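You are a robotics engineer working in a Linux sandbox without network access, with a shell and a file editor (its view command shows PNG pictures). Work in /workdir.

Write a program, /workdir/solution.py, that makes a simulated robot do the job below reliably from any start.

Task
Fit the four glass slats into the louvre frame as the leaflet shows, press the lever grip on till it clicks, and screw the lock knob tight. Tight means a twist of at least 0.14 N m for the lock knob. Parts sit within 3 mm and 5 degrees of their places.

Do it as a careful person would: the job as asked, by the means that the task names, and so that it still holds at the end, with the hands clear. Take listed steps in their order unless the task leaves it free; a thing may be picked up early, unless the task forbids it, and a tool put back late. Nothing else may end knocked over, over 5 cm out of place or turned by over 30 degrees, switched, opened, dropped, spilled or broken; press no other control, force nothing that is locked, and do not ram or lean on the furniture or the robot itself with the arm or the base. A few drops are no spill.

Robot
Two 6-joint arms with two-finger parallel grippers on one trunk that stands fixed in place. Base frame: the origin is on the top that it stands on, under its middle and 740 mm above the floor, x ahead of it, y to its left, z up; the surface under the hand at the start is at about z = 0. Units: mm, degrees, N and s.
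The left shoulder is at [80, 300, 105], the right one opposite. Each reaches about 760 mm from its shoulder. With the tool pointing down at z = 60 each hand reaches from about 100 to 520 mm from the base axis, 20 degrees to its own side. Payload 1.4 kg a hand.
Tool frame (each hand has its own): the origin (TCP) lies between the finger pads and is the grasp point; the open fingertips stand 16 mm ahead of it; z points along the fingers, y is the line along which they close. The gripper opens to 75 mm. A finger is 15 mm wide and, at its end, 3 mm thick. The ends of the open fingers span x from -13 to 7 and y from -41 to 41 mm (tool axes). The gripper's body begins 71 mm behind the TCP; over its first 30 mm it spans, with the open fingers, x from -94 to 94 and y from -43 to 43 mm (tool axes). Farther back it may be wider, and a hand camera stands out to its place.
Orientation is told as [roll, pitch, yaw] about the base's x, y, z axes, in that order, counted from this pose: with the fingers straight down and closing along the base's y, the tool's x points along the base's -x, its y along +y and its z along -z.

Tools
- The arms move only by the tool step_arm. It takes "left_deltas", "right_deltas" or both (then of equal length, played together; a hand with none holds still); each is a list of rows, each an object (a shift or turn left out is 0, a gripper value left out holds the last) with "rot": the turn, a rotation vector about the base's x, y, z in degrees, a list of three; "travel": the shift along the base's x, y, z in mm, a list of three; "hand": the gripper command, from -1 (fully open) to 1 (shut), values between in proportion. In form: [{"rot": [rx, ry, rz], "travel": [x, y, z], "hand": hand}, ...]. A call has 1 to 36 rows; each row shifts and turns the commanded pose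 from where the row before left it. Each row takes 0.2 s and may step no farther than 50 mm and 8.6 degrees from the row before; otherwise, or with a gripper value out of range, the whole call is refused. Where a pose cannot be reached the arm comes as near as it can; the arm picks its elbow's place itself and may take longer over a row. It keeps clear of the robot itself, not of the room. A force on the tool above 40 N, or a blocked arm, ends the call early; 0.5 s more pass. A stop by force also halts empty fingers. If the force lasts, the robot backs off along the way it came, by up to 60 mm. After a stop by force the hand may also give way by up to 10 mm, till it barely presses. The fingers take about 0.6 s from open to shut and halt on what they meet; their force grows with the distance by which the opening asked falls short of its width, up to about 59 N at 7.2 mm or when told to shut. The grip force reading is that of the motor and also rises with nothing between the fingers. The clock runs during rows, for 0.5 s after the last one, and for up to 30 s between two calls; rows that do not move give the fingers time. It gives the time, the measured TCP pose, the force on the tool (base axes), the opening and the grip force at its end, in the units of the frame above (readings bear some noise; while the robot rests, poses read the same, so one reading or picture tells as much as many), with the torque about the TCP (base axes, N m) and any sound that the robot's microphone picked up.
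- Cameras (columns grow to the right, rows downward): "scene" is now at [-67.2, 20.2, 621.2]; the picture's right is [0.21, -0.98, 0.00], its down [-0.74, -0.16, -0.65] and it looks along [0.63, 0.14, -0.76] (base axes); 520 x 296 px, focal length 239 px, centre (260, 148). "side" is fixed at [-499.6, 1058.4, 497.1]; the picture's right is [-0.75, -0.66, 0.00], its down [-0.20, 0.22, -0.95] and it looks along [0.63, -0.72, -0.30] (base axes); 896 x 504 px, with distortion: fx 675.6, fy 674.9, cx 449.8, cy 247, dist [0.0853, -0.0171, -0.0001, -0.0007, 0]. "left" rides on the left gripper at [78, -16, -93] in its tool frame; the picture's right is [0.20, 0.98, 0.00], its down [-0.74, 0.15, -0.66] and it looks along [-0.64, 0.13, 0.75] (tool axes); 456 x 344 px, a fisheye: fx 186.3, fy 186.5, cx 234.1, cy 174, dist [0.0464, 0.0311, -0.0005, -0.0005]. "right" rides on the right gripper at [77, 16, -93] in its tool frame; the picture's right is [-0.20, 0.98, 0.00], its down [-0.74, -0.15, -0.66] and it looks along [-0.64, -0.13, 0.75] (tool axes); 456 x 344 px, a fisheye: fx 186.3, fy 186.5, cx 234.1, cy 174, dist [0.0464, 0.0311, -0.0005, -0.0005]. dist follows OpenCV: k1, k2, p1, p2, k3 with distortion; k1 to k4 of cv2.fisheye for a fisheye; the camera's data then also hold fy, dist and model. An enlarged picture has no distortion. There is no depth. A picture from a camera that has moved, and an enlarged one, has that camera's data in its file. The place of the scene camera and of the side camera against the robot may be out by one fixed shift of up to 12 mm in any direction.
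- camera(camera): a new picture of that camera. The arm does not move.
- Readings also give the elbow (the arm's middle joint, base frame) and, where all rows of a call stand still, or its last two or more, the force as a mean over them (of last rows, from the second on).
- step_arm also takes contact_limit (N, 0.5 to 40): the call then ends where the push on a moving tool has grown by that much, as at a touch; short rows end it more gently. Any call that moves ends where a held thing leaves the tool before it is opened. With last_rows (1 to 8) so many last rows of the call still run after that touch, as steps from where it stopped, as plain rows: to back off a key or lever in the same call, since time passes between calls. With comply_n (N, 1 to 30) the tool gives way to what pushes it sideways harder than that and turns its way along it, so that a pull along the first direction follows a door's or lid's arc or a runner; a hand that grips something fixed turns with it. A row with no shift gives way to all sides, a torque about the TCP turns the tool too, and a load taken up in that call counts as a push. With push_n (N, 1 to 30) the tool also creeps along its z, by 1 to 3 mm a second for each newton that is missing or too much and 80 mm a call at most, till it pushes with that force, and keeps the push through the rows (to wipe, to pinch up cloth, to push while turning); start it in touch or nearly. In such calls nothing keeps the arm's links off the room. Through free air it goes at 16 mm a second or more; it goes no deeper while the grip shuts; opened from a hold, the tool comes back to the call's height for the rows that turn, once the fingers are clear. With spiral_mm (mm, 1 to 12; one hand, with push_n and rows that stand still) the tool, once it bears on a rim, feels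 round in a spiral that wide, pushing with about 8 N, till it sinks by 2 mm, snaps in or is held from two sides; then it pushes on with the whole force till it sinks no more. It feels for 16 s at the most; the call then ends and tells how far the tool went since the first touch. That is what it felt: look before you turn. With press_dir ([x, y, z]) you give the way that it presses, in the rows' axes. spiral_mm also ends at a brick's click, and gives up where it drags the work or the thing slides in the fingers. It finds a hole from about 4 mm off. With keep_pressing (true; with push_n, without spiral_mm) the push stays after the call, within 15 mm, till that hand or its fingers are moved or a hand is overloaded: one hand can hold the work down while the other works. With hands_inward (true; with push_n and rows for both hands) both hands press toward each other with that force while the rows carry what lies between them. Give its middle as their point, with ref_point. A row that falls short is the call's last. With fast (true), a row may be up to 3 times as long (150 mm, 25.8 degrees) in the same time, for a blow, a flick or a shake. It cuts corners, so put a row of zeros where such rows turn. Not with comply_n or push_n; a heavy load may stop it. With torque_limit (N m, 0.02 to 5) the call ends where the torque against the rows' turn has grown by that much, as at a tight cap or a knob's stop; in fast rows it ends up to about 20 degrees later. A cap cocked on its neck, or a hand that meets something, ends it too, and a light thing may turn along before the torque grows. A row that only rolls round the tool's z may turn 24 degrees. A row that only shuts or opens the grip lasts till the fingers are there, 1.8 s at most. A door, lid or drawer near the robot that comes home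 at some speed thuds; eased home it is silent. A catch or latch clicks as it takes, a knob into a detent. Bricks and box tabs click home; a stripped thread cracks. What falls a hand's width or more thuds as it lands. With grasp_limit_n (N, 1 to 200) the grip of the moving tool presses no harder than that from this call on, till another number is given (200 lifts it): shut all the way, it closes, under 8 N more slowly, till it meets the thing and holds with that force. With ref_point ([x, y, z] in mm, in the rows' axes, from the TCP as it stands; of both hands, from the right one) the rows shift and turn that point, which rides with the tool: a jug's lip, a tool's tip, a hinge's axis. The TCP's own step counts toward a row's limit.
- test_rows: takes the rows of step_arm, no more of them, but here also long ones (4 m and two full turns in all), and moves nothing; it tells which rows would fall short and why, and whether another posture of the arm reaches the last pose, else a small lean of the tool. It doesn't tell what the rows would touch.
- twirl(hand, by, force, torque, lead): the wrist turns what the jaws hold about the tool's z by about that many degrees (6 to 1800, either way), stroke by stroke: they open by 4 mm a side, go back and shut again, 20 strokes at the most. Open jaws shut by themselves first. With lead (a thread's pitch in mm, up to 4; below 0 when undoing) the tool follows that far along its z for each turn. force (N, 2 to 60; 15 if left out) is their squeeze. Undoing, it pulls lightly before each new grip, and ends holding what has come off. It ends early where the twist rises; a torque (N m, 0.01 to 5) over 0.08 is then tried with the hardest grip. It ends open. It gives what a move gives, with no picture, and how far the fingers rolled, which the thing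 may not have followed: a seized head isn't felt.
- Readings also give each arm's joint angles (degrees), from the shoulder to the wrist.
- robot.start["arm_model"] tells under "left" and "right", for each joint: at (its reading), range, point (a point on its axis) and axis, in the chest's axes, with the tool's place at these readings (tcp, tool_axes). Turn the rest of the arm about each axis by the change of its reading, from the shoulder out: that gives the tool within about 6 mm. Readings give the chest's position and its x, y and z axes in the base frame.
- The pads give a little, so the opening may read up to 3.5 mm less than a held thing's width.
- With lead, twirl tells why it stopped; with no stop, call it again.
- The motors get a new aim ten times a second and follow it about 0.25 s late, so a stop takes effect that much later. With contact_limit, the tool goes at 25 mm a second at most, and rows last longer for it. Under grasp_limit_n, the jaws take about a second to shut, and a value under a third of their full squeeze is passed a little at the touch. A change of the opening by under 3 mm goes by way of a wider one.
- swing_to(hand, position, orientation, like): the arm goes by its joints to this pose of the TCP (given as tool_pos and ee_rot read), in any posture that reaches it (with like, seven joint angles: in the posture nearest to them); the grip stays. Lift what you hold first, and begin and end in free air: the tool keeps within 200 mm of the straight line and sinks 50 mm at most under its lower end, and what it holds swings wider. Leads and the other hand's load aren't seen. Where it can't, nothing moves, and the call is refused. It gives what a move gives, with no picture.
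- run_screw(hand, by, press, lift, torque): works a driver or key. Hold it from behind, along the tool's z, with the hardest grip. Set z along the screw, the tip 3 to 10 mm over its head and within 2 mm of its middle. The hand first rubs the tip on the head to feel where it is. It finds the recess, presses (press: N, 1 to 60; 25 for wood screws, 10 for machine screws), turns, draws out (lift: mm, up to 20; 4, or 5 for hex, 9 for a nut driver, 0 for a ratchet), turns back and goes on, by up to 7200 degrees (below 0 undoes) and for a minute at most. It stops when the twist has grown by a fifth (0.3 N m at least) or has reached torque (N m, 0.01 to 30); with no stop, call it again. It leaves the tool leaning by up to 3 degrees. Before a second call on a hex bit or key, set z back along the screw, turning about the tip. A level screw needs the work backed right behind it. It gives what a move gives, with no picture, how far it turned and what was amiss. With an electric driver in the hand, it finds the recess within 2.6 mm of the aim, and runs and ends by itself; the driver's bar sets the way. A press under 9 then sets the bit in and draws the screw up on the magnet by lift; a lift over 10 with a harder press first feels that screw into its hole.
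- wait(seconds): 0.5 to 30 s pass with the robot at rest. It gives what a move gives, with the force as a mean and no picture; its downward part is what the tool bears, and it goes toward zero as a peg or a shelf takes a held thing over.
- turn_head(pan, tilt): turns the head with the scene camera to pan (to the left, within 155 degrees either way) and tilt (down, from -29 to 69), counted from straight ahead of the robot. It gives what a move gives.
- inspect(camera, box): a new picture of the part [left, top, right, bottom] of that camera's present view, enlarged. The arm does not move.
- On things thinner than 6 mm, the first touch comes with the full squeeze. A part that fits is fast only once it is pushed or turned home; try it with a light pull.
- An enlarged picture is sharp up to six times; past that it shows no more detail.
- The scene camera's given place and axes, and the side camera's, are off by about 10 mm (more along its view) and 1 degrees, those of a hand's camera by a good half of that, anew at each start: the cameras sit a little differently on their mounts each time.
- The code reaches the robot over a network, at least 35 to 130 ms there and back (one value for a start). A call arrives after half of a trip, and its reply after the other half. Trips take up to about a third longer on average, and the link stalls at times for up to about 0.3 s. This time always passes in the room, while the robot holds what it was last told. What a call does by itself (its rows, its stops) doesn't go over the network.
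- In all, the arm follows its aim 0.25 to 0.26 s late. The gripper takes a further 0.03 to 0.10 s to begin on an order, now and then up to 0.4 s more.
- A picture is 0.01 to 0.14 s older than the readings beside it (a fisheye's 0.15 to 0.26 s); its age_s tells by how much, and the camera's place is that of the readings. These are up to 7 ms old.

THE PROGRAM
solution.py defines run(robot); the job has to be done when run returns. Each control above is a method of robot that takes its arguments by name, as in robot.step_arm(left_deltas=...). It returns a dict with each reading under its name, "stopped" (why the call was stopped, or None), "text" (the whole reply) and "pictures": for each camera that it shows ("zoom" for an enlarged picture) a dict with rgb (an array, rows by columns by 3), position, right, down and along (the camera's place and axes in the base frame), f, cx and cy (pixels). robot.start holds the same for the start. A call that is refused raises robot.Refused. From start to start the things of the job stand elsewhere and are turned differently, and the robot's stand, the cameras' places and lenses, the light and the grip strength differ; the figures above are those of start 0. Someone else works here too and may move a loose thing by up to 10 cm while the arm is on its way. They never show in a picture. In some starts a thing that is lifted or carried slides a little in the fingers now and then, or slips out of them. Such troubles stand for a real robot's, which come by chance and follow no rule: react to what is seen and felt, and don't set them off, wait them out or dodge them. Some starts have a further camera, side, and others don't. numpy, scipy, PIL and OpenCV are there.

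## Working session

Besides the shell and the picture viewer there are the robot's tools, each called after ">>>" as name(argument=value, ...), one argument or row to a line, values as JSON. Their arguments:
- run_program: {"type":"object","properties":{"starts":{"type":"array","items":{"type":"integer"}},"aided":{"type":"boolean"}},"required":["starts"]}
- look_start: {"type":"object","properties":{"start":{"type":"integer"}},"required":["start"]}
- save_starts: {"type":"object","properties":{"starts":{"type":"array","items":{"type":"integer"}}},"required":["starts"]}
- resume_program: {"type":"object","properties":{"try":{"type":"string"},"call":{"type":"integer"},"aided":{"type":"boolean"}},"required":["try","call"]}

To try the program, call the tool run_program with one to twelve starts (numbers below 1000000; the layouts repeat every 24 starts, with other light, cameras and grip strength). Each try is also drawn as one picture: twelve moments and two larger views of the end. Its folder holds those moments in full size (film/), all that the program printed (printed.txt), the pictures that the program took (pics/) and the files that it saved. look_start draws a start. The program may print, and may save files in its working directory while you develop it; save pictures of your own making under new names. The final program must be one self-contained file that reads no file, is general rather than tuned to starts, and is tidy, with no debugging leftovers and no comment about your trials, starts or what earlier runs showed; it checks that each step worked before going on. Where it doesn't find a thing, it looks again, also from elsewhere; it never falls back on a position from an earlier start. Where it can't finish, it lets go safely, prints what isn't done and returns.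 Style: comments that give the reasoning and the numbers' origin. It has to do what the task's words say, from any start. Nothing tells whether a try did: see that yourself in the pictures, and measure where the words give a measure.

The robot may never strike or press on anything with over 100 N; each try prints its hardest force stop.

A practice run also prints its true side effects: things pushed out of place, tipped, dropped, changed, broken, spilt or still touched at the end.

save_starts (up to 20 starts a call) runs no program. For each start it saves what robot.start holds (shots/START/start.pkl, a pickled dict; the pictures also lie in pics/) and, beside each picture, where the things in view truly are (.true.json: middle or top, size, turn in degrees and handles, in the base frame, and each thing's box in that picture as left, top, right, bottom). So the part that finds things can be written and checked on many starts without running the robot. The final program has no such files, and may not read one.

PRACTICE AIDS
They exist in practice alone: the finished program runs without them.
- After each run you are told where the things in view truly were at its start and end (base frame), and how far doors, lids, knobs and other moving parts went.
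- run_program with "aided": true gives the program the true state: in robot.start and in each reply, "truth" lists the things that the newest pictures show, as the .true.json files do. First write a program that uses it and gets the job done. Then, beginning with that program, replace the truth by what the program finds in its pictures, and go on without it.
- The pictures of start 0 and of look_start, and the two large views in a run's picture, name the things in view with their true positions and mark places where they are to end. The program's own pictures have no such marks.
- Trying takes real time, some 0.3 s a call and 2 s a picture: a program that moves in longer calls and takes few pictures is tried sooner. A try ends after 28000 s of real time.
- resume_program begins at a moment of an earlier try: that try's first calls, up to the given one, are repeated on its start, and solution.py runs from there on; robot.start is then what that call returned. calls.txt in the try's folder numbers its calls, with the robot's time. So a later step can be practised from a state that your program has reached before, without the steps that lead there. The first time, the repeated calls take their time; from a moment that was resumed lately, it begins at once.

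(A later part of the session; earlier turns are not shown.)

```bash
cd /workdir && sed -n 961,1380p solution.py
```

```text
        return FITTINGS + [TABLE] + solids

    def obstacles(self, but=None):
        shoulders = [lathe("vague", [(55, 0), (55, 160)], apply(arm.base, arm.chain.points[0]), 8) for arm in self.arms]
        return FRAME + [GROUND, LEAFLET] + shoulders + self.things(but)

    def scenery(self, arm, but=None):
        return FRAME + self.things(but) + arm.hand()

    @staticmethod
    def parking(arm):
        """Turned to its own side, 200 mm over the table, with the elbow out of the other arm's way."""
        return np.array([-58.0, 4, 80, 84, 90, 0])

    def begin(self):
        for arm in self.arms:
            arm.move(raised(arm.leant_out(20), max(195 - arm.goal[2, 3], 0)))  # it may start low among the parts
            arm.travel(self.parking(arm), [GROUND.moved(shift(Z * 140))])
        self.take_bearings()

    def take_bearings(self):
        self.park()
        base = self.find_frame()
        for arm in self.arms:
            arm.stand_at(base)
        self.loose = {}

    def find_frame(self):
        """The base in frame axes, to about 20 mm, from the head camera."""
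        body = FRAME + [solid for solid in self.things() if solid.material == "glass"]
        so_far = [inv(arm.base) for arm in self.arms[:1] if arm.base[:3, 3].any()]
        for pan, tilt in ((12, 52), (-15, 52), (40, 52), (0, 40), (-40, 52)):
            self.robot.turn_head(pan=pan, tilt=tilt)
            view = View(self.robot.camera(camera="scene")["pictures"]["scene"])
            view.at = view.told
            for guess in so_far + frame_guesses(view):
                for prior in (spread(14, (1, 1, 4)), spread(5, 1)):
                    fit = Fit([view], body, guess, prior, moved(FITTINGS + [TABLE], guess), 3)
                    guess = fit.T
                if fit.support > 0.7 and fit.count > 100:
                    return inv(pose(rot(Z * rotvec(guess[:3, :3])[2]), guess[:3, 3] * [1, 1, 0]))
        raise Trouble("the louvre frame is not in sight")

    def park(self):
        if self.busy:
            self.busy.travel(self.parking(self.busy), self.obstacles())
            self.busy = None

    def ready(self, arm):
        if self.busy is not arm:
            self.park()
            self.busy = arm
        if not arm.calibrated:
            self.calibrate(arm)

    def calibrate(self, arm):
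        """Measure the camera's mount, then the joints' offsets from several views of the frame."""
        arm.find_mount()
        heading, seen = arm.facing([0, -50, 0]), 0
        for swing, shoulder, bend, tilt, roll in ((0, -10, 75, 90, 0), (-10, 5, 70, 105, 25), (10, -15, 80, 78, -20),
                                                  (-15, 0, 60, 90, 0), (15, 10, 70, 90, 15), (0, -20, 60, 90, -30)):
            arm.travel(np.array([heading + swing, shoulder, 82 - shoulder, bend, tilt, roll]), self.obstacles())
            seen += arm.look(FRAME, self.things()) is not None
            if seen == 3:
                arm.calibrated = True
                return
        raise Trouble(f"the {arm.side} camera does not recognise the frame")

    def overlook(self, x, y, shoulder=None, swing=0):
        """Bring a hand, wide open, to where its camera looks down on that place; gives its arm."""
        reach = {arm: norm(apply(arm.base, arm.chain.points[0])[:2] - [x, y]) for arm in self.arms}
        # An arm that has its bearings is worth a longer reach: a fallen slat may hide the frame from the other.
        arm = min(reach, key=lambda arm: reach[arm] - 250 * arm.calibrated)
        if shoulder is None:  # upright, the camera sees best 230 mm out; each degree adds 4.4 mm
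            shoulder = np.clip((reach[arm] - 230) / 4.4, -30, 30)
        self.ready(arm)
        arm.open(75)
        # The forearm is kept level, so the fingers stay 160 mm or more over the table.
        arm.travel(np.array([arm.facing([x, y, 0]) + swing, shoulder, 82 - shoulder, 80, 90, 0]), self.obstacles())
        return arm

    def look(self, arm):
        """A picture that tells the arm anew where it is. Slats that are in make up for what they hide."""
        slats = [solid for slot in SLOTS for solid in self.fitted.get(slot, [])]
        others = self.things() + moved(arm.body, arm.tool @ arm.held)
        return (arm.look(FRAME + slats, [solid for solid in others if solid not in slats])
                or arm.look(FRAME, others) or arm.picture())


# ---------------------------------------------------------------- slats

SLAT_OPENING = 28  # leaves 11 mm to the slat and 13 mm to its neighbours in the rack
LOWER_CORNERS = np.array([[-1, 0, -1], [1, 0, -1]]) * SLAT_HALF
ENTRY = CHANNEL_TOP - CHANNEL_FLOOR  # how far a slat goes down in its channels
BITES = (26, 18)  # the TCP goes this far under the slat's top edge; the deeper hold is the safer
HOVER = 45  # a hand this far over its grasp is clear of the thing


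def over_edge(slat, tool):
    """How far the tool has to rise for its fingertips to clear the slat's top edge by 12 mm."""
    return slat[2, 3] + SLAT_HALF[2] + 16 + 12 - tool[2, 3]


def awkwardness(x, lean):
    """The best grasp leans by 25 degrees, and lies just so far off the middle that the camera sees the near end."""
    return abs(x + 16 + 0.5 * lean) + 0.7 * abs(lean - 25)


def plan_slat(bench, name, places):
    """The arm and the grasp (the tool in the slat's axes) that serve all these places of a slat.

    More lean brings the wrist nearer, and is used to keep the elbow bent: a stretched arm is less exact.
    """
    plans = []
    for arm in bench.arms:
        choices = np.array(list(itertools.product(range(-60, -19, 10), range(15, 66, 5), (0, 180), BITES)))
        grasps = np.array([turn(Z * yaw) @ tool_pose([x, 0, SLAT_HALF[2] - bite], lean)
                           for x, lean, yaw, bite in choices])
        q = np.array([arm.joints_for(place @ grasps) for place in places])
        stretch = np.maximum(60 - (q[..., 2].min(0) - arm.chain.low[2]), 0)
        x, lean, _, bite = choices.T
        cramp = np.maximum(9 - arm.leeway(q[-1]), 0)  # a slat that has slid in the fingers needs more room
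        overdrawn = np.maximum(-arm.leeway(q).min(0), 0)
        costs = awkwardness(x, lean) + 0.04 * stretch ** 2 + 0.5 * cramp ** 2 - 0.4 * bite + 1000 * overdrawn
        usable = overdrawn < OVERDRAFT
        plans += [(cost, arm, grasp) for cost, grasp in zip(costs[usable], grasps[usable])]
    for _, arm, grasp in sorted(plans, key=lambda plan: plan[0]):
        hull, poses = arm.hull(SLAT_OPENING), np.array(places) @ grasp
        if min(*clearance(hull, grasp, SLAT), *clearance(hull, poses, bench.obstacles(name))) > 3.5:
            return arm, grasp
    raise Trouble("no arm reaches both the slat and its channels")


def share_of_glass(view, T, others):
    """How much of what would be seen of a slat at T is green."""
    points = apply(T, np.mgrid[-0.9:0.9:13j, 0:1, -0.9:0.9:9j].reshape(3, -1).T * SLAT_HALF)
    eye, pixels = view.at[:3, 3], view.pixels(points)
    free = view.shows(pixels) & (first_hit(others, eye, unit(points - eye))[1] > norm(points - eye, axis=1))
    columns, rows = pixels[free].round().astype(int).T
    return (tint(view.rgb[rows, columns])[:, 0] < 0.1).sum() / max(free.sum(), 5)


def see_slat(view, others, guess, pivot, tries):
    """The pose of a slat near the guess, or None.

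    It is taken to shift and turn with the pose pivot. tries: pairs of a nudge of that to start from and a prior.
    """
    body, best, found = moved(SLAT, inv(pivot) @ guess), 0.55, None
    for step, prior in tries:
        fit = Fit([view], body, nudge(pivot, step), prior, others, 3)
        T = fit.T @ inv(pivot) @ guess
        if fit.support > best and fit.count > 30 and share_of_glass(view, T, others) > 0.6:
            best, found = fit.support + 0.04, T  # a later, wilder try has to be clearly better
        if best > 0.9:
            break
    return found


def see_standing_slat(bench, arm, place, name):
    """A slat in a groove or in channels. It has 2 mm of play along them, and may lean by 4 degrees."""
    tries = [(np.r_[0, 0, up, lean, 0, 0], spread((2, 0.7, 1.5 + up / 2), (1.5, 0.3 + up / 10, 0.4)))
             for up, lean in ((0, 0), (0, 3), (0, -3), (10, 0), (30, 0))]
    view = bench.look(arm)
    return see_slat(view, bench.scenery(arm, name), place, raised(place, -SLAT_HALF[2]), tries)


def see_held_slat(bench, arm):
    """Look at the frame and at the slat in the fingers, and note how it is held."""
    if arm.width < 1:
        raise Trouble("the slat has left the fingers")
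    view = bench.look(arm)
    # The pads keep it in their plane, but within that it may have slid down and swung.
    down = -arm.tool[2, :3] * [1, 0, 1]
    tries = [(np.zeros(6), spread((2, 0.4, 2), (0.7, 1.5, 0.6)))]
    tries += [(np.r_[down * slide, 0, swing, 0], spread((6, 0.5, 6), (1, 5, 1)))
              for slide, swing in ((0, 0), (8, 0), (-6, 0), (18, 0), (6, 12), (6, -12), (6, 28), (6, -28))]
    slat = see_slat(view, bench.scenery(arm), arm.tool @ arm.held, arm.tool, tries)
    if slat is None:
        raise Trouble("the slat is not seen in the fingers")
    arm.held = inv(arm.tool) @ slat


def pinch_slat(arm, slat):
    arm.shut()
    if not 1 < arm.width < 8:
        raise Trouble("the fingers have not shut on the slat")
    held = inv(arm.tool) @ slat
    held = turn(least_turn(held[:3, 1] * held[1, 1], Y)) @ held  # the pads bring it into their middle plane
    arm.hold(SLAT, shift(-Y * held[1, 3]) @ held, SLAT_WEIGHT)


def grasp_slat(bench, name, places):
    """Take hold of the slat that stands at the first of the places; gives the arm, or None if no slat is there."""
    arm, grasp = plan_slat(bench, name, places)
    while not arm.calibrated:
        bench.ready(arm)
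        arm, grasp = plan_slat(bench, name, places)
    bench.ready(arm)
    arm.open(SLAT_OPENING)
    hover = over_edge(np.eye(4), grasp)
    arm.travel(raised(places[0] @ grasp, hover + 6), bench.obstacles())
    arm.settle(raised(places[0] @ grasp, hover), within=3)
    slat = see_standing_slat(bench, arm, places[0], name)
    if slat is None:
        return None
    slat = raised(shift(apply(slat, -Z * SLAT_HALF[2])), SLAT_HALF[2])  # the closing fingers set it upright
    arm.settle(raised(slat @ grasp, hover), within=3)
    arm.settle(slat @ grasp, within=1.5)
    pinch_slat(arm, slat)
    return arm


def ease_down(arm, force):
    """Bear down, and give way to all other sides, till the tool sinks no more."""
    for _ in range(12):
        before = arm.tool[2, 3]
        arm.bear(force=-Z * force)
        if before - arm.tool[2, 3] < 1.5:
            return


def ease_out(arm, height):
    """Pull the slat up to that height, giving way to all other sides; tells whether it came."""
    for _ in range(10):
        if (arm.tool @ arm.held)[2, 3] > height:
            return True
        arm.bear(force=4 * Z)  # at 12 N a jammed slat would lift the frame's end
    return False


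def set_in(bench, arm, place, depth):
    """Carry the slat over channels or a groove of that depth, line it up and lower it to their floor."""
    arm.travel(raised(place, depth + 20) @ inv(arm.held), bench.obstacles())
    # If it meets the rim although it looks lined up, the look errs: then it is tried a little aside.
    for aside in ((0, 0), (0, 0), (2.5, 0), (-2.5, 0), (0, 1.5), (0, -1.5), (0, 3), (0, -3)):
        target = shift([*aside, 0]) @ place
        for height in (12, 7, 7, 7, 7):
            above = raised(target, depth + height)
            arm.settle(above @ inv(arm.held), within=0.9 if height == 7 else 3)
            see_held_slat(bench, arm)
            off = apply(arm.tool @ arm.held, LOWER_CORNERS) - apply(above, LOWER_CORNERS)
            if height == 7 and abs(off[:, :2]).max() < 1.2 and np.ptp(off[:, 2]) < 3:
                break
        for height in [*np.arange(depth - 10, 8, -19), 0]:
            if arm.creep(raised(target, height) @ inv(arm.held), dwell=3)[2] > 6:
                break
        ease_down(arm, 5)
        if (arm.tool @ arm.held)[2, 3] > place[2, 3] + 6:
            with contextlib.suppress(Trouble):  # deep in the frame, its rail may hide the slat
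                see_held_slat(bench, arm)  # it may be down all the same, having slid in the fingers
        if apply(inv(place) @ arm.tool @ arm.held, LOWER_CORNERS)[:, 2].max() + SLAT_HALF[2] < depth / 2:
            return
        if not ease_out(arm, place[2, 3] + depth):
            return  # so it stands in both channels, and can be pressed home from a new grasp
    raise Trouble("the slat does not go in")


def release(arm, width, height):
    """Take the strain out of the arm, open and rise."""
    arm.hold()
    with contextlib.suppress(Trouble):
        arm.bear()
    arm.open(width)
    arm.rise(height)


def leave_slat(arm, place):
    release(arm, SLAT_OPENING, over_edge(place, arm.tool) + 6)


def put_back_slat(bench, arm):
    set_in(bench, arm, bench.source, RACK_TOP - BOARD_TOP)
    leave_slat(arm, bench.source)
    bench.note_slat(bench.source[1, 3])


def take_slat(bench, slot):
    """Lift the nearest slat out of the rack, with the arm that can take it to that slot."""
    while bench.racked:
        groove, seat = max(bench.racked), SEATS[slot]
        bench.source = GROOVES[groove]
        places = [bench.source, raised(bench.source, 46), raised(seat, ENTRY + 20), seat]
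        arm = grasp_slat(bench, groove, places) or grasp_slat(bench, groove, places)
        del bench.racked[groove]
        if arm is not None:
            arm.creep(raised(arm.goal, 40), pace=4, dwell=0)
            return see_held_slat(bench, arm)
    raise Trouble("no slat is in the rack, or lies where it can be picked up")


def fit_slat(bench, slot):
    seat = SEATS[slot]
    if not bench.holding and len(bench.racked) + len(bench.fitted) < len(SLOTS):
        take_fallen(bench, slot)  # if there's no getting at it, the others go first, which makes room
    if slot not in bench.fitted:
        if not bench.holding:
            take_slat(bench, slot)
        set_in(bench, bench.busy, seat, ENTRY)
        bench.note_slat(slot)
        leave_slat(bench.busy, seat)
    for force in (8, 12, 16):
        slat = see_standing_slat(bench, bench.busy, seat, slot) if bench.busy else None
        if slat is not None and slat[2, 3] - seat[2, 3] < 3:
            return
        arm = grasp_slat(bench, slot, [seat if slat is None else slat, seat])
        if arm is None:
            del bench.fitted[slot]
            raise Trouble("the slat is not seen in its channels")
        ease_down(arm, force)
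        leave_slat(arm, arm.tool @ arm.held)
    raise Trouble("the slat sticks in its channels")


# ---------------------------------------------------------------- a slat that has fallen

class Greens:
    """The rays of a view with their votes: for a slat where it is green for no known reason, else against."""

    def __init__(self, view, scenery):
        pixels = np.mgrid[0:view.size[0]:4, 0:view.size[1]:4].reshape(2, -1).T
        pixels = pixels[view.shows(pixels)]
        self.eye, rays = view.at[:3, 3], view.rays(pixels) @ view.at[:3, :3].T
        index, free = first_hit(scenery, self.eye, rays)
        known = np.array([solid.material == "glass" for solid in scenery] + [False])[index]
        green = tint(cv2.blur(view.rgb, (3, 3))[pixels[:, 1], pixels[:, 0]])[:, 0] < -0.12  # glass -0.4, grey 0
        votes = np.where(green, 1.0 - known, -0.7)
        useful = (votes != 0) & (rays[:, 2] < -0.3)  # flatter rays leave the bench
        self.rays, self.free, self.votes = (np.float32(values[useful]) for values in (rays, free, votes))

    def count(self, poses):
        """The sum of the votes of those rays that would meet a slat, for each of its poses."""
        axes = np.float32(poses[:, :3, :3].transpose(2, 0, 1))
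        eye, rays = (axes * np.float32(self.eye - poses[:, :3, 3])).sum(-1, keepdims=True), axes @ self.rays.T
        reach = -eye[1] / (rays[1] + 1e-9)
        inside = [abs(eye[k] + reach * rays[k]) < SLAT_HALF[k] for k in (0, 2)]
        return (inside[0] & inside[1] & (reach > 0) & (reach < self.free)) @ self.votes


def best_voted(greens, y):
    """The slat pose with most votes, and their number. Clouds of poses narrow down from several attitudes."""
    random, found = np.random.default_rng(0), []
    for attitude in (0 * X, 45 * X, -45 * X, 90 * X, 120 * unit(X + Y + Z)):
        middle, cover = np.r_[0, y, 55, 0, 0, 0], spread((50, 100, 20), (22, 12, 15))
        for _ in range(18):
            steps = random.multivariate_normal(middle, cover, 200, check_valid="ignore")
            poses = np.array([pose(R, p) for R, p in zip(rot(steps[:, 3:]) @ rot(attitude), steps[:, :3])])
            votes = sum(green.count(poses) for green in greens)
            best = steps[votes.argsort()[-16:]]
            cover = 0.4 * cover + 0.6 * (best - middle).T @ (best - middle) / len(best)
            middle = best.mean(0)
        found.append((poses[votes.argmax()], votes.max()))
    return max(found, key=lambda entry: entry[1])


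def find_fallen(bench):
    """The pose of a slat that is in none of the known places, or None. Each part of the board gets three looks."""
    best, found = 0.7, None
    for y in (-250, -60, -400, 130):
        views, greens = [], []
        for x, swing in ((-60, 15), (-170, 0), (-60, -15)):  # the camera sees little on the robot's side of its aim
            arm = bench.overlook(x, y, swing=swing)
            views.append(bench.look(arm))
            greens.append(Greens(views[-1], bench.scenery(arm)))
        T, votes = best_voted(greens, y)
        fit = Fit(views, SLAT, T, spread(3, 2), FRAME + bench.things(), 3)
        if votes > 60 and fit.support > best:  # a slat in full view gets some hundred votes
            best, found = fit.support, fit.T
        if best > 0.82:
            break
    return found


class Scoop:
    """A way to pick up a slat: one finger goes under its upper long edge and tilts it up about the other.

    It ends with the slat between the open fingers at the grasp. Where there is little room they start
    shallower, and go deeper once the slat is steeper.
    """

    def __init__(self, fallen, grasp, tilt, shallower):
        self.grasp, self.tilt, self.shallower = grasp, tilt, shallower
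        self.start, self.side = fallen, np.copysign(1, fallen[2, 1])
        # A slat may slide off if it is tilted far, or pushed along while it is still flat.
        self.risk = tilt / 10 + shallower * (0.05 + abs(self.slat(1)[2, 1]) / 3)

    def slat(self, share):
        return self.start @ turn(-X * self.side * self.tilt * share, -Z * SLAT_HALF[2])

    def tool(self, share, back=0):
        """Its pose at that share of the tilt. The lower pad starts 1.5 mm under the slat, and soon bears on it."""
        aside = np.interp(share, (0, 0.2, 0.6, 1), (10, 18, 15, 0)) if self.tilt else 0
        offset = [0, aside * self.side, (1 - share ** 3) * self.shallower + back]
        lag = apply(self.slat(share) - self.slat(1), Z * SLAT_HALF[2])
        return shift(lag) @ self.slat(1) @ shift(offset) @ self.grasp

    def approach(self):
        """From above, to where the fingertips are 8 mm off the edge."""
        return [raised(self.tool(0, HOVER), 50), self.tool(0, HOVER), self.tool(0, 36 - self.shallower)]


def scoops_for(fallen, grasp):
    for flip, shallower in itertools.product((0 * X, X, Y, Z), (0, 9, 18)):
        T = fallen @ turn(180 * flip)  # a slat looks the same in these four attitudes
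        if T[2, 2] > -0.1 and abs(T[2, 0]) < 0.4:
            # The upper finger has to clear the slat, which would fall over if tilted past the upright.
            for tilt in np.arange(0, min(30 + 1.2 * shallower, abs(angle(T[:3, 1], Z) - 90)) + 0.1, 10):
                yield Scoop(T, grasp, tilt, shallower)


def plan_scoop(bench, fallen, seat):
    """The arm and the scoop that get the slat to that seat best; None if no finger gets under it."""
    plans, obstacles = [], bench.obstacles("fallen")
    for arm, x, lean in itertools.product(bench.arms, (-55, -45, -30, -15), range(15, 56, 10)):
        hull, grasp = arm.hull(SLAT_OPENING), tool_pose([x, 0, SLAT_HALF[2] - 12], lean)
        at_seat = arm.spare([seat @ grasp, raised(seat, ENTRY + 20) @ grasp]).min()
        if at_seat < 0 or clearance(hull, seat @ grasp, obstacles + moved(SLAT, seat)) < 3.5:
            continue
        for scoop in scoops_for(fallen, grasp):
            path = np.array(scoop.approach() + [scoop.tool(share) for share in (0, 0.5, 1)])
            room = clearance(hull, path, obstacles).min()
```

```bash
cd /workdir && sed -n 1381,1720p solution.py
```

```text
            spare = min(arm.spare(path).min(), at_seat) if room > 0 else 0
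            if spare > 0:
                plans.append((min(room, 6) + min(spare, 9) / 3 - scoop.risk - awkwardness(x, lean) / 12, arm, scoop))
    return max(plans, key=lambda plan: plan[0])[1:] if plans else None


def close_in(bench, arm, opening, approach):
    """Bring the open fingers next to a fallen slat by way of three poses, with a look at the frame from each."""
    bench.ready(arm)
    arm.open(opening)
    arm.travel(approach[0], bench.obstacles())
    for goal, within in zip(approach, (3, 3, 1)):
        arm.settle(goal, within)
        if norm((arm.tool - goal)[:3, 3]) > 8:  # more than the sag in free air
            raise Trouble("the hand is held up on its way to the fallen slat")
        bench.look(arm)


def scoop_up(bench, arm, scoop):
    close_in(bench, arm, SLAT_OPENING, scoop.approach())
    for goal in [scoop.tool(0, 9)] + [scoop.tool(share) for share in np.linspace(0, 1, 6)]:
        if norm(arm.creep(goal, dwell=2)) > 12:  # a slat's weight holds the soft wrist back by less
            arm.creep(scoop.approach()[-1], pace=4, dwell=0)
            raise Trouble("the fingers are held up at the fallen slat")
    bench.fallen, bench.source = [], GROOVES[max(set(RACK) - set(bench.racked))]
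    pinch_slat(arm, scoop.slat(1))
    arm.rise(80)  # clear of the frame's rails
    see_held_slat(bench, arm)


def draw_out(bench, fallen):
    """Draw a slat that lies on the rack toward the robot, till its near part is free of the bars and the frame.

    The fingers straddle a bar behind its far end. Tells whether a hand could get there.
    """
    opening, bar = 38, min(RACK, key=lambda y: abs(y - fallen[1, 3]))
    far = fallen[0, 3] + abs(fallen[0, :3]) @ SLAT_HALF + 22
    near = 6  # leaves its middle 14 mm short of the ends of the bars, where it would tip
    for lean, arm in itertools.product((20, 30, 40), bench.arms):
        path = [tool_pose([x, bar, fallen[2, 3]], lean) for x in np.linspace(far, near, 10)]
        path = [raised(path[0], 90), raised(path[0], 55)] + path
        if arm.spare(path).min() > 0 and clearance(arm.hull(opening), path, bench.obstacles("fallen")).min() > 3:
            close_in(bench, arm, opening, path[:3])
            lag = 0
            while arm.tool[0, 3] > near + 2 and lag < 55:  # the drag, 3 to 8 N, bends the wrist by up to 45 mm
                step = np.clip((path[-1] - arm.tool)[:3, 3] * [1, 0.6, 0], -12, 12)  # bearing down would add drag
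                lag = norm(arm.creep(shift(step) @ arm.goal, dwell=2))
            release(arm, opening, 100)
            return True
    return False


def take_fallen(bench, slot, may_draw=True):
    """Pick up a slat that has fallen, if it is found and a hand can get it to that slot."""
    bench.fallen = []
    T = find_fallen(bench)
    if T is None:
        return
    nearest = min(RACK + SLOTS, key=lambda y: abs(y - T[1, 3]))
    if norm(T[:2, 3] - [0, nearest]) < 6 and abs(T[1, 1]) > 0.99:  # it has dropped into a place made for it
        return bench.note_slat(nearest)
    bench.fallen = moved(SLAT, T)
    plan = plan_scoop(bench, T, SEATS[slot])
    on_rack = T[0, 3] > -80 and T[1, 3] < RACK[0] + 25 and RACK_TOP < T[2, 3] < RACK_TOP + 25
    if plan is not None:
        scoop_up(bench, *plan)
    elif may_draw and on_rack and draw_out(bench, T):
        take_fallen(bench, slot, may_draw=False)


# ---------------------------------------------------------------- finding grip and knob

def floor_under(point):
    on_board = BOARD_X[0] < point[0] < BOARD_X[1] and BOARD_Y[0] < point[1] < BOARD_Y[1]
    return BOARD_TOP if on_board else 0.0


def in_own_axes(T, cover):
    """A covariance of steps along and about the frame axes, as one for nudge()."""
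    R = np.kron(np.eye(2), T[:3, :3])
    return R.T @ cover @ R


def stands_out(part, view, scenery, step):
    """At every step-th pixel: how much it looks like the part (about 1) and not like wood (0).

    Also gives how far off the wood is there; NaN where something else is in the way.
    """
    grid = np.mgrid[0:view.size[1]:step, 0:view.size[0]:step][::-1].transpose(1, 2, 0)
    index, distance = first_hit(scenery, view.at[:3, 3], view.rays(grid.reshape(-1, 2)) @ view.at[:3, :3].T)
    material = np.array([solid.material for solid in scenery] + ["room"])[index].reshape(grid.shape[:2])
    colours = np.log(cv2.GaussianBlur(view.rgb, (0, 0), 0.4 * step)[::step, ::step] + 10)
    contrast = np.full_like(colours, np.nan)
    for wood in ("board", "table"):
        there = (material == wood) & view.shows(grid)
        if there.any():
            contrast[there] = colours[there] - np.median(colours[there], 0)
    r, g, b = np.moveaxis(contrast, -1, 0)
    # The grip is darker and greyer than wood, whose shadows are darker but redder.
    # Brass has far less blue than wood, or else it glares.
    likeness = (b - 2 * r) / 1.2 if part is GRIP else (g - b + np.maximum(g, 0)) / 0.6
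    return np.clip(likeness, 0, 1.1), distance.reshape(grid.shape[:2]) + 0 * r


def spots_like(part, view, scenery):
    """Points where the wide picture shows a patch of about the part's colour and size, the likeliest first."""
    likeness, distance = stands_out(part, view, scenery, 2)
    count, labels, _, middles = cv2.connectedComponentsWithStats((likeness > 0.65).astype(np.uint8))
    spots = []
    for label in range(1, count):
        patch = labels == label
        far = np.median(distance[patch])
        size = patch.sum() * (2 * far / view.f[0]) ** 2 / (4 * part.radius * part.half)
        if 0.12 < size < 5:
            ray = view.at[:3, :3] @ view.rays(2 * middles[label])
            point = view.at[:3, 3] + ray * (far + 12 / ray[2])  # its middle is about 12 mm over the wood
            spots.append((likeness[patch].mean() - 0.15 * abs(np.log(size)), point))
    return [point for _, point in sorted(spots, key=lambda spot: -spot[0])[:3]]


def resting_guesses(part, view, scenery, near):
    """Poses at rest whose shadow picture covers the part's patch in a close-up, the best first."""
    step = 2
    likeness = stands_out(part, view, scenery, step)[0]
    # Wood in the hand's shadow lessens the contrast, so it is scaled to the strongest 2 % of the picture.
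    strongest = max(np.percentile(np.nan_to_num(likeness), 98), 0.55)
    likeness = np.nan_to_num(likeness / strongest - 0.54).astype(np.float32)
    eye, guesses = view.at[:3, 3], []
    for tilt, floor in itertools.product(part.tilts, (0.0, BOARD_TOP)):
        for heading in range(0, 360, 10) if tilt % 180 else (0,):
            R = rot(Z * heading) @ rot(Y * tilt)
            drop = floor + part.height(R) - eye[2]
            T = pose(R, eye + (near - eye) * drop / (near - eye)[2])
            outlines = [view.pixels(apply(T, corners)) / step for corners in part.corners]
            corner = np.vstack(outlines).min(0).round() - 1
            size = np.minimum(np.vstack(outlines).max(0) - corner + 3, len(likeness)).astype(int)
            shadow = np.zeros(size[::-1], np.float32)
            for outline in outlines:
                cv2.fillConvexPoly(shadow, cv2.convexHull(((outline - corner) * 16).astype(np.int32)), 1, shift=4)
            _, cover, _, place = cv2.minMaxLoc(cv2.matchTemplate(likeness, shadow, cv2.TM_CCORR))
            ray = view.at[:3, :3] @ view.rays(view.pixels(T[:3, 3]) + step * (place - corner))
            T = pose(R, eye + ray * drop / ray[2])
            if cover > 0.12 * shadow.sum() and floor_under(T[:3, 3]) == floor:
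                guesses.append((cover, (tilt, floor), T))
    guesses.sort(key=lambda guess: -guess[0])
    distinct = []
    for cover, kind, T in guesses:
        if cover > 0.7 * guesses[0][0] and all(k != kind or angle(T[:3, 2], U[:3, 2]) > 120 for k, U in distinct):
            distinct.append((kind, T))
    return [T for _, T in distinct]


def see_resting(part, view, scenery, near):
    """The part's pose from a close-up, or None."""
    fits = []
    for guess in resting_guesses(part, view, scenery, near):
        # Standing it is plumb. Lying it has any heading, and it may lean on the board's edge.
        turns = (0.5, 0.5, 0.1) if abs(guess[2, 2]) > 0.99 else (6, 6, 6) if part is KNOB else (2, 2, 5)
        prior = in_own_axes(guess, spread((1.5, 1.5, 0.4), turns))
        fits.append(Fit([view], part.looks, guess, prior, scenery, 3))
    fits = [fit for fit in fits if fit.support > 0.62 and fit.count > 25]
    if not fits:
        return None
    T = max(fits, key=lambda fit: fit.count * (3 - 2 / fit.support)).T  # a miss weighs as two matches
    tilt = angle(T[:3, 2], Z)
    if not 10 < tilt < 170:
        return pose(rot(Y * 180 * (tilt > 90)), T[:3, 3])
    return pose(rot(Z * heading_of(T[:3, 2])) @ rot(Y * tilt), T[:3, 3])


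def look_for(bench, arm, part, view):
    """Update the part's pose: from a close-up where it was last seen, or else where the wide view suggests."""
    scenery = bench.scenery(arm, part)
    last = [bench.loose.pop(part)[:3, 3]] if part in bench.loose else []
    for point in last + spots_like(part, view, scenery):
        T = see_resting(part, arm.close_up(point, 42), scenery, point)
        if T is not None:
            bench.loose[part] = T
            return True
    return False


def survey(bench, wanted):
    """Look over the bench till that part is found: first beside the frame, where such parts are laid out."""
    stations = [(-20, 380, -10), (-20, 250, -32), (20, 290, 12), (-120, 450, -25), (0, 100, -15), (-200, 420, -32),
                (0, -80, -15), (-170, 0, -32), (0, -280, -15), (-170, -280, -32), (0, -450, -15)]
    for x, y, shoulder in stations:
        arm = bench.overlook(x, y, shoulder)
        view = bench.look(arm)
        for part in (GRIP, KNOB):
            if part not in bench.fitted and part not in bench.loose:
                look_for(bench, arm, part, view)
        # The other part may be in the hand's way, so it is sought too, but only close by.
        other = KNOB if wanted is GRIP else GRIP
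        if wanted in bench.loose and (other in {**bench.loose, **bench.fitted} or (x, y, shoulder) in stations[2:]):
            return
    raise Trouble(f"the {wanted.name} is not in sight")


# ---------------------------------------------------------------- fetching grip and knob

PINCH = shift(Z * 10)  # where a part's axis crosses the pads, in tool axes: 6 mm from their tips
# How the tool may lean against the part's axis at the post. Without some lean the wrist's range ends
# before the hand is high enough for the grip; with a large offset in that joint, for the knob too.
WORKING_LEANS = {GRIP: (20, 30, 10, 45, 55, 60), KNOB: (0, 12)}
GRASP_HEIGHT = 3  # the middle of the knob's lobes, and near the grip's centre of gravity
# Held near its top, a part can be set down with more lean; the other heights serve in tight places.
SHIFTING_HEIGHTS = {GRIP: (11, 0, 17, -14), KNOB: (3, 6, 9, -1)}


def opening_for(part, at=np.eye(4), grasp=np.eye(4)):
    """Less for a part that lies: it can't topple, and the fingers have little choice of sides."""
    return part.span(grasp[:3, 1]) + (16 if abs(at[2, 2]) > 0.9 else 9)


def grasps_round(lean, height=GRASP_HEIGHT):
    """Tool poses in a part's axes, from all headings."""
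    return np.array([tool_pose(Z * height, lean, yaw) @ inv(PINCH) for yaw in range(0, 360, 10)])


def grasps_by_the_ends():
    return np.array([turn(Z * yaw) @ turn(X * side) @ inv(PINCH) for yaw in range(0, 360, 10) for side in (90, -90)])


def easiest(arm, opening, poses, rise, obstacles, overdraft=0):
    """The index of the tool pose that leaves most room, there and that much higher; None if none does."""
    level = np.flatnonzero((abs(poses[:, 2, 1]) < 0.2) & (poses[:, 2, 2] < -0.3))  # the fingers close about level
    if not len(level):
        return None
    poses = np.array([poses[level], raised(poses[level], rise)])
    q = arm.joints_for(poses).reshape(2, -1, 6)
    spare = arm.leeway(q).min(0)
    usable = np.flatnonzero(spare > -overdraft)
    if not len(usable):
        return None
    hull, poses = arm.hull(opening), poses[:, usable]
    floor = ("board", "table") if floor_under(apply(poses[0, 0], PINCH[:3, 3])) else ("table",)
    # The fingers may brush the floor and come close to the board's edge; the rest of the hand keeps away.
    room = np.min([clearance(hull, poses, [s for s in obstacles if s.material not in ("board", "table")]) - 4,
                   clearance(hull, poses, [s for s in obstacles if s.material not in floor]) - 1,
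                   clearance(hull[hull[:, 2] < -20], poses, obstacles) - 8], 0).reshape(2, -1).min(0)
    strain = abs(q[0, usable, 4] - 90) / 10 + abs(q[0, usable, 5]) / 20
    comfort = np.where(room > 0, np.minimum(room, 12) + np.minimum(spare[usable], 8) - strain, -np.inf)
    return level[usable[comfort.argmax()]] if room.max() > 0 else None


def plan_grasp(bench, arm, part, T, grasps, rise=HOVER, overdraft=0):
    """The best of the grasps for the part at T, lifted so that the fingertips clear the floor; or None."""
    poses = T @ grasps
    lowest = (poses[:, 2, :3] @ np.transpose(FINGER_ENDS)).min(1) + poses[:, 2, 3]
    poses[:, 2, 3] += np.clip(floor_under(T[:3, 3]) + 2.5 - lowest, 0, 5)
    posts = FRAME[-4:]  # a part's own post is inside it
    obstacles = [solid for solid in bench.obstacles(part) if solid not in posts]
    index = easiest(arm, opening_for(part, T, grasps[0]), poses, rise, obstacles, overdraft)
    return None if index is None else inv(T) @ poses[index]


def plan_post(bench, arm, part, lean, overdraft=0):
    """The grasp from the best heading at the post."""
    return plan_grasp(bench, arm, part, part.seat, grasps_round(lean), part.post_length + 12, overdraft)


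def plan_rest(bench, arm, part, grasp, tilt):
    """A free place on the table to set the part down at that tilt, for a better grasp; or None."""
    shoulder = apply(arm.base, arm.chain.points[0])[:2]
    # Beside the board, the frame stays in the camera's view. The arm is at its best 280 mm out.
    spots = [np.array([x, BOARD_Y[1] + gap]) for x in range(-130, 111, 30) for gap in (50, 90)]
    spots = [s for s in spots if all(norm(s - T[:2, 3]) > 80 for p, T in bench.loose.items() if p is not part)]
    spots.sort(key=lambda s: abs(norm(s - shoulder) - 280) + s[1])
    R, spin = rot(Y * tilt), turn(-Z * heading_of(grasp[:3, 2]))  # it is tilted so that the hand leans less
    for spot in spots[:5]:
        rests = np.array([pose(rot(Z * yaw) @ R, [*spot, part.height(R)]) for yaw in range(0, 360, 10)])
        if tilt > 20:  # it has to be turned further, so the next grasp should gain 30 degrees
            either = grasps_round(tilt - 30)[0], turn(Z * 180) @ grasps_round(30 - tilt)[0]
            rests = rests[np.any([arm.spare(raised(rests @ after, HOVER)) > 0 for after in either], 0)]
        index = easiest(arm, opening_for(part), rests @ spin @ grasp, HOVER, bench.obstacles(part))
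        if index is not None:
            return rests[index] @ spin


def plan_part(bench, part):
    """The arm, the grasp, and the pose to set the part down in; that is None if it can go to its post."""
    T = bench.loose[part]
    for arm, lean in itertools.product(bench.arms, WORKING_LEANS[part]):
        grasp = plan_grasp(bench, arm, part, T, grasps_round(lean))
        if grasp is not None and plan_post(bench, arm, part, lean) is not None:
            return arm, grasp, None
    # It lies, or stands in a tight place, and has to be shifted first. Along a wall only its ends are free.
    leans = sorted(range(-175, 181, 5), key=abs)
    families = [{lean: grasps_round(lean, height) for lean in leans} for height in SHIFTING_HEIGHTS[part]]
    for family in families + [{90: grasps_by_the_ends()}]:
        plans = [(arm, lean, plan_grasp(bench, arm, part, T, family[lean])) for arm in bench.arms for lean in family]
        # Let go at up to 12 degrees, a part rights itself: the grip topples only at 25, the knob at 35.
        # A knob that is upside down has to go by its side, onto which it falls from under 120 degrees.
        for tilt, (arm, lean, grasp) in itertools.product(sorted(part.tilts + (6, 12, 100, 110)), plans):
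            if grasp is not None and abs(abs(lean) - tilt) <= 60:
                rest = plan_rest(bench, arm, part, grasp, tilt)
                if rest is not None:
                    return arm, grasp, rest
    raise Trouble(f"no hand gets at the {part.name}")


def see_near(bench, arm, part, guess, covers):
    """The pose of a part that is about at the guess, or None. covers: ever wider priors, in tool axes."""
    view, scenery = arm.close_up(guess[:3, 3], 34), bench.scenery(arm, part)
    best, found = 0.62, None
    for cover in covers:
        fit = Fit([view], part.looks, guess, in_own_axes(inv(arm.tool) @ guess, cover), scenery, 3)
        if fit.support > best and fit.count > 20:
            best, found = fit.support + 0.04, fit.T  # a later, wilder try has to be clearly better
        if best > 0.88:
            break
    # Its spin about its own axis does not show, so it keeps that of the guess.
    return None if found is None else pose(rot(least_turn(guess[:3, 2], found[:3, 2])) @ guess[:3, :3], found[:3, 3])


def see_held_part(bench, arm, part):
    """Look at the frame and at the part in the fingers, and note how it is held."""
    if abs(arm.width - part.span(arm.held[1, :3])) > 4:
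        raise Trouble(f"the fingers do not hold the {part.name} as planned")
    bench.look(arm)
    T = see_near(bench, arm, part, arm.tool @ arm.held,
                 [spread((slide, 0.4, slide), (1, swing, 1)) for slide, swing in ((1, 2), (4, 8), (7, 20))])
    if T is None:
        raise Trouble(f"the {part.name} is not seen in the fingers")
    arm.held = inv(arm.tool) @ T


def reach_for(bench, part):
    """Bring the open fingers round the part, following it if it has moved. Gives the plan."""
    missed = np.inf  # the place at which it last failed to show
    for _ in range(6):
        if part not in bench.loose:
            survey(bench, part)
        planned, (arm, grasp, rest) = bench.loose[part], plan_part(bench, part)
        bench.ready(arm)
        arm.open(opening_for(part, planned))
        arm.travel(raised(planned @ grasp, HOVER), bench.obstacles())
        arm.settle(raised(planned @ grasp, HOVER), within=2)
        # This is the last look: lower down, the frame or the hand's shadow may hide the part.
```

```bash
cd /workdir && sed -n 1721,1983p solution.py
```

```text
        if not look_for(bench, arm, part, bench.look(arm)) and norm(planned[:3, 3] - missed) > 4:
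            missed = planned[:3, 3]
            continue
        # If a fresh survey has found it where it was missed, it is only hidden from here.
        T = bench.loose.setdefault(part, planned)
        if norm(T[:3, 3] - planned[:3, 3]) < 9 and angle(T[:3, 2], planned[:3, 2]) < 12:
            arm.creep(raised(T @ grasp, HOVER - 10), pace=4, dwell=2)
            arm.settle(T @ grasp, within=1.2)
            return arm, grasp, rest
    raise Trouble(f"the fingers don't get round the {part.name}")


def set_down(bench, arm, part, rest):
    arm.travel(raised(rest, HOVER) @ inv(arm.held), bench.obstacles())
    arm.settle(raised(rest, 12) @ inv(arm.held), within=1.5)
    with contextlib.suppress(Trouble):  # it can be set down unseen too
        see_held_part(bench, arm, part)
    arm.creep(raised(rest, -1) @ inv(arm.held))
    release(arm, arm.width + 17, 30)
    bench.loose[part] = rest
    look_for(bench, arm, part, bench.look(arm))


def fetch(bench, part):
    """Get the part into a grasp in which it can go on its post; gives the arm."""
    for _ in range(5):
        arm, grasp, rest = reach_for(bench, part)
        arm.shut()
        bench.source = bench.loose.pop(part)
        middle = apply(inv(arm.tool), bench.source[:3, 3])
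        arm.hold(part.body, pose(grasp[:3, :3].T, middle * [1, 0, 1]))  # the pads square it and centre it
        arm.rise(HOVER)
        see_held_part(bench, arm, part)
        if rest is None:
            return arm
        set_down(bench, arm, part, rest)
    raise Trouble(f"the {part.name} can't be stood upright")


def line_up(bench, arm, part):
    """Hold the part 4 mm over its post. Gives its seat as turned to suit the arm."""
    lean = min(WORKING_LEANS[part], key=lambda planned: abs(planned - angle(arm.held[:3, 2], -Z)))
    grasp = plan_post(bench, arm, part, lean, OVERDRAFT)  # the looks since the plan may have cost some range
    if grasp is None:
        raise Trouble(f"the hand does not get the {part.name} to its post in this grasp")
    spin = rotvec((grasp @ arm.held)[:3, :3])
    seat = part.seat @ turn(Z * np.copysign(norm(spin), spin[2]))
    arm.travel(raised(seat, part.post_length + 14) @ inv(arm.held), bench.obstacles())
    for height in (10, 4, 4, 4, 4):
        above = raised(seat, part.post_length + height)
        arm.settle(above @ inv(arm.held), within=0.6 if height == 4 else 3)
        see_held_part(bench, arm, part)
        off = apply(inv(above) @ arm.tool @ arm.held, -Z * part.half)
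        if height == 4 and norm(off[:2]) < 0.8:
            break
    return seat


# ---------------------------------------------------------------- fastening grip and knob

THREAD, PITCH = 6.0, 1.0  # the knob slides down to 6 mm over its seat; from there an M6 thread takes it
# The twist is read with up to 0.23 N m of the wrist's friction in it, so 0.4 makes sure of the 0.14 asked for.
TIGHT = 0.4
SNUG = 0.19  # while the knob runs freely, the twist reads 0.12 N m at most
LIGHT_GRIP = 24  # N; the pads then slip at about 0.35 N m, before the thread comes to harm


def put_on(bench, part, depth):
    """Fetch the part and slide it down its post till it is that far over its seat. Gives the arm, still holding it."""
    arm = fetch(bench, part)
    arm.heard = ""
    for _ in range(5):
        seat = line_up(bench, arm, part)
        for height in np.linspace(part.post_length - 4, depth - 1, int(part.post_length / 6)):
            if arm.creep(raised(seat, height) @ inv(arm.held), dwell=3)[2] > 4.5:
                break
        ease_down(arm, 3)
        see_held_part(bench, arm, part)
        mouth = apply(arm.tool @ arm.held, -Z * part.half) - apply(seat, -Z * part.half)
        if mouth[2] < (depth + part.post_length) / 2 + 0.5 and norm(mouth[:2]) < 3:
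            bench.fitted[part] = moved(part.body, seat)
            arm.hold()
            return arm
        arm.creep(raised(seat, part.post_length + 8) @ inv(arm.held), pace=4, dwell=0)
    raise Trouble(f"the {part.name} does not slide onto its post")


def see_on_post(bench, arm, part, height):
    """The part's offset from its seat; it is expected about that far over it."""
    bench.look(arm)
    bench.fitted.pop(part, None)
    T = see_near(bench, arm, part, raised(part.seat, height), [spread((0.7, 0.7, 2), 0.7), spread((2, 2, 6), 3)])
    if T is None or norm(T[:2, 3] - part.seat[:2, 3]) > 3:
        raise Trouble(f"the {part.name} is not seen on its post")
    bench.fitted[part] = moved(part.body, T)
    return T[:3, 3] - part.seat[:3, 3]


def grasp_on_post(bench, part, height):
    """Take a fresh hold of a part that is on its post; gives the arm."""
    for lean, arm in itertools.product(WORKING_LEANS[part], bench.arms):
        grasp = plan_post(bench, arm, part, lean)
        if grasp is not None:
            bench.ready(arm)
            arm.open(opening_for(part))
            arm.travel(raised(part.seat @ grasp, part.post_length + 14), bench.obstacles())
            arm.settle(arm.goal, within=2)
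            arm.settle(shift(see_on_post(bench, arm, part, height)) @ part.seat @ grasp, within=1)
            arm.shut()
            return arm
    raise Trouble(f"no hand gets at the {part.name} on its post")


def fit_grip(bench):
    arm = grasp_on_post(bench, GRIP, 3) if GRIP in bench.fitted else put_on(bench, GRIP, 5)
    for force in (4, 8, 12, 18, 25):
        arm.bear(force=-Z * force)
        clicked = "snap" in arm.heard or "click" in arm.heard
        if clicked and force > 4:
            break
    release(arm, opening_for(GRIP), 30)
    if norm(see_on_post(bench, arm, GRIP, 0)) > (3 if clicked else 1.8):
        raise Trouble("the lever grip is not down on its pin")


def stroke_range(bench, arm):
    """The headings between which the hand can go round the knob: half a turn if there is room."""
    middle = arm.facing(STUD_FOOT) * arm.chain.axes[0, 2] + rotvec(arm.base[:3, :3])[2]
    hull, obstacles = arm.hull(opening_for(KNOB)), bench.obstacles(KNOB)
    for half, least in ((90, 0), (115, -OVERDRAFT)):
        yaws = middle + np.arange(-half, half + 1, 5)
        poses = np.array([round_knob(np.zeros(3), yaw) for yaw in yaws])
        free = (arm.spare(poses) > least) & (clearance(hull, poses, obstacles) > 2)
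        longest = max((run[free[run]] for run in np.split(np.arange(len(yaws)), np.flatnonzero(~free))), key=len)
        if len(longest) > 18:  # a quarter turn will do
            break
    if len(longest) < 7:
        raise Trouble("the hand has no room to turn the lock knob")
    return yaws[longest[-1]], yaws[longest[0]]


def round_knob(offset, yaw):
    """The tool's pose when it holds the knob at that offset from its seat."""
    return shift(offset) @ KNOB.seat @ tool_pose(Z * GRASP_HEIGHT, 0, yaw) @ inv(PINCH)


def swing(arm, offset, start, end, dwell=0):
    yaws = np.r_[np.linspace(start, end, int(abs(end - start) / 5.7) + 2)[1:], [end] * dwell]
    arm.play(arm.joints_for([round_knob(offset, yaw) for yaw in yaws]), tremble=True)


def stroke(arm, offset, first, last):
    """Turn the knob clockwise with a light grip. Gives the heading reached, and whether the knob resists."""
    arm.shut(LIGHT_GRIP)
    # Near its seat the twist is read every 17 degrees: turned much past the stop, the fingers slip off.
    yaws = np.linspace(first, last, int((first - last) / (17 if offset[2] < 2.6 else 91)) + 2)
    for start, end in zip(yaws, yaws[1:]):
        width = arm.width
        swing(arm, offset, start, end)
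        if arm.moment[2] > SNUG or arm.width > width + 0.8:  # slipping pads ride up on its corners
            return end, True
    return last, False


def tighten(arm):
    """Twist ever harder with the full grip; tells whether the knob came to hold the twist."""
    arm.shut()
    held = 0
    for torque in np.linspace(0.5, 1.2, 15):  # about half of it arrives: pads and gears give
        arm.bear(torque=-Z * torque)
        held += arm.moment[2] > TIGHT
        if held == 2 or arm.moment[2] > 1.4 * TIGHT:
            return True
    return False


def fit_knob(bench):
    arm = grasp_on_post(bench, KNOB, THREAD / 2) if KNOB in bench.fitted else put_on(bench, KNOB, THREAD)
    first, last = stroke_range(bench, arm)
    middle, offset = (first + last) / 2, Z * THREAD / 2
    yaw = middle + rotvec(arm.goal[:3, :3] @ round_knob(offset, middle)[:3, :3].T)[2]
    release(arm, opening_for(KNOB), 0)
    arm.creep(round_knob(Z * THREAD, yaw), pace=4, dwell=2)
    snug = False
    for count in range(int(2 * THREAD / PITCH * 360 / (first - last))):
        start = middle if snug else first
        swing(arm, offset, yaw, start, dwell=2)
        if count % 3 == 0 or snug:  # the pads slide off if they shut 5 mm beside its axis
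            offset = see_on_post(bench, arm, KNOB, offset[2])
            arm.settle(round_knob(offset, start), within=1)
        if snug:
            if tighten(arm):
                break
            yaw, snug = middle + rotvec(arm.tool[:3, :3] @ round_knob(offset, middle)[:3, :3].T)[2], False
            arm.bear()
        else:
            offset = offset - Z * min(PITCH * (first - last) / 360, offset[2])
            yaw, snug = stroke(arm, offset, first, last)
        arm.open(opening_for(KNOB))
    else:
        raise Trouble("the lock knob does not come tight")
    release(arm, opening_for(KNOB), 26)
    if norm(see_on_post(bench, arm, KNOB, offset[2])) > 2.8:
        raise Trouble("the lock knob is tight but not down on its seat")


# ---------------------------------------------------------------- the job

def recover(bench):
    """After trouble, get the busy hand empty and clear of the work."""
    arm = bench.busy
    if arm is None:
        return
    part = next((part for part in (GRIP, KNOB) if arm.body is part.body), None)
    if arm.body and arm.width > 1:
        return set_down(bench, arm, part, bench.source) if part else put_back_slat(bench, arm)
    last = arm.tool @ arm.held
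    release(arm, np.clip(arm.width + 12, SLAT_OPENING, opening_for(KNOB)), HOVER)
    # A part that has left the fingers may have dropped onto its post.
    if part and norm(last[:2, 3] - part.seat[:2, 3]) < 15:
        see_on_post(bench, arm, part, 5)
    elif part:
        look_for(bench, arm, part, bench.look(arm))


def attempt(bench, step, *details):
    """Tells whether the step worked."""
    try:
        step(bench, *details)
        return True
    except (Trouble, ValueError, cv2.error) as trouble:  # a useless picture may also upset the numerics
        print("Trouble:", trouble)
        return False


def persist(bench, step, *details):
    """Try a step up to six times; tells whether it worked."""
    for count in range(1, 7):
        if attempt(bench, step, *details):
            return True
        clear = attempt(bench, recover) or attempt(bench, recover)
        if clear and count in (2, 4):
            attempt(bench, Bench.take_bearings)  # the frame itself may have been moved
    return False


def stand_back(bench):
    """Park with an empty hand. What can't be put back is lowered till something bears it."""
    if bench.holding:
        ease_down(bench.busy, 4)
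        release(bench.busy, bench.busy.width + 20, HOVER)
    bench.park()


def run(robot):
    bench = Bench(robot)
    steps = [(f"slat {number}", fit_slat, slot) for number, slot in enumerate(SLOTS, 1)]
    steps += [("the lever grip", fit_grip), ("the lock knob", fit_knob)]
    if persist(bench, Bench.begin):
        while steps and persist(bench, *steps[0][1:]):
            steps.pop(0)
    persist(bench, stand_back)
    print("Not done: " + ", ".join(step[0] for step in steps) if steps else "The louvre is assembled.")
```

```bash
cd /workdir && cp solution.py dev/final_066.py && md5sum solution.py
```

```text
2ac86af941bab9d28abe751b6e9c97b0  solution.py
```

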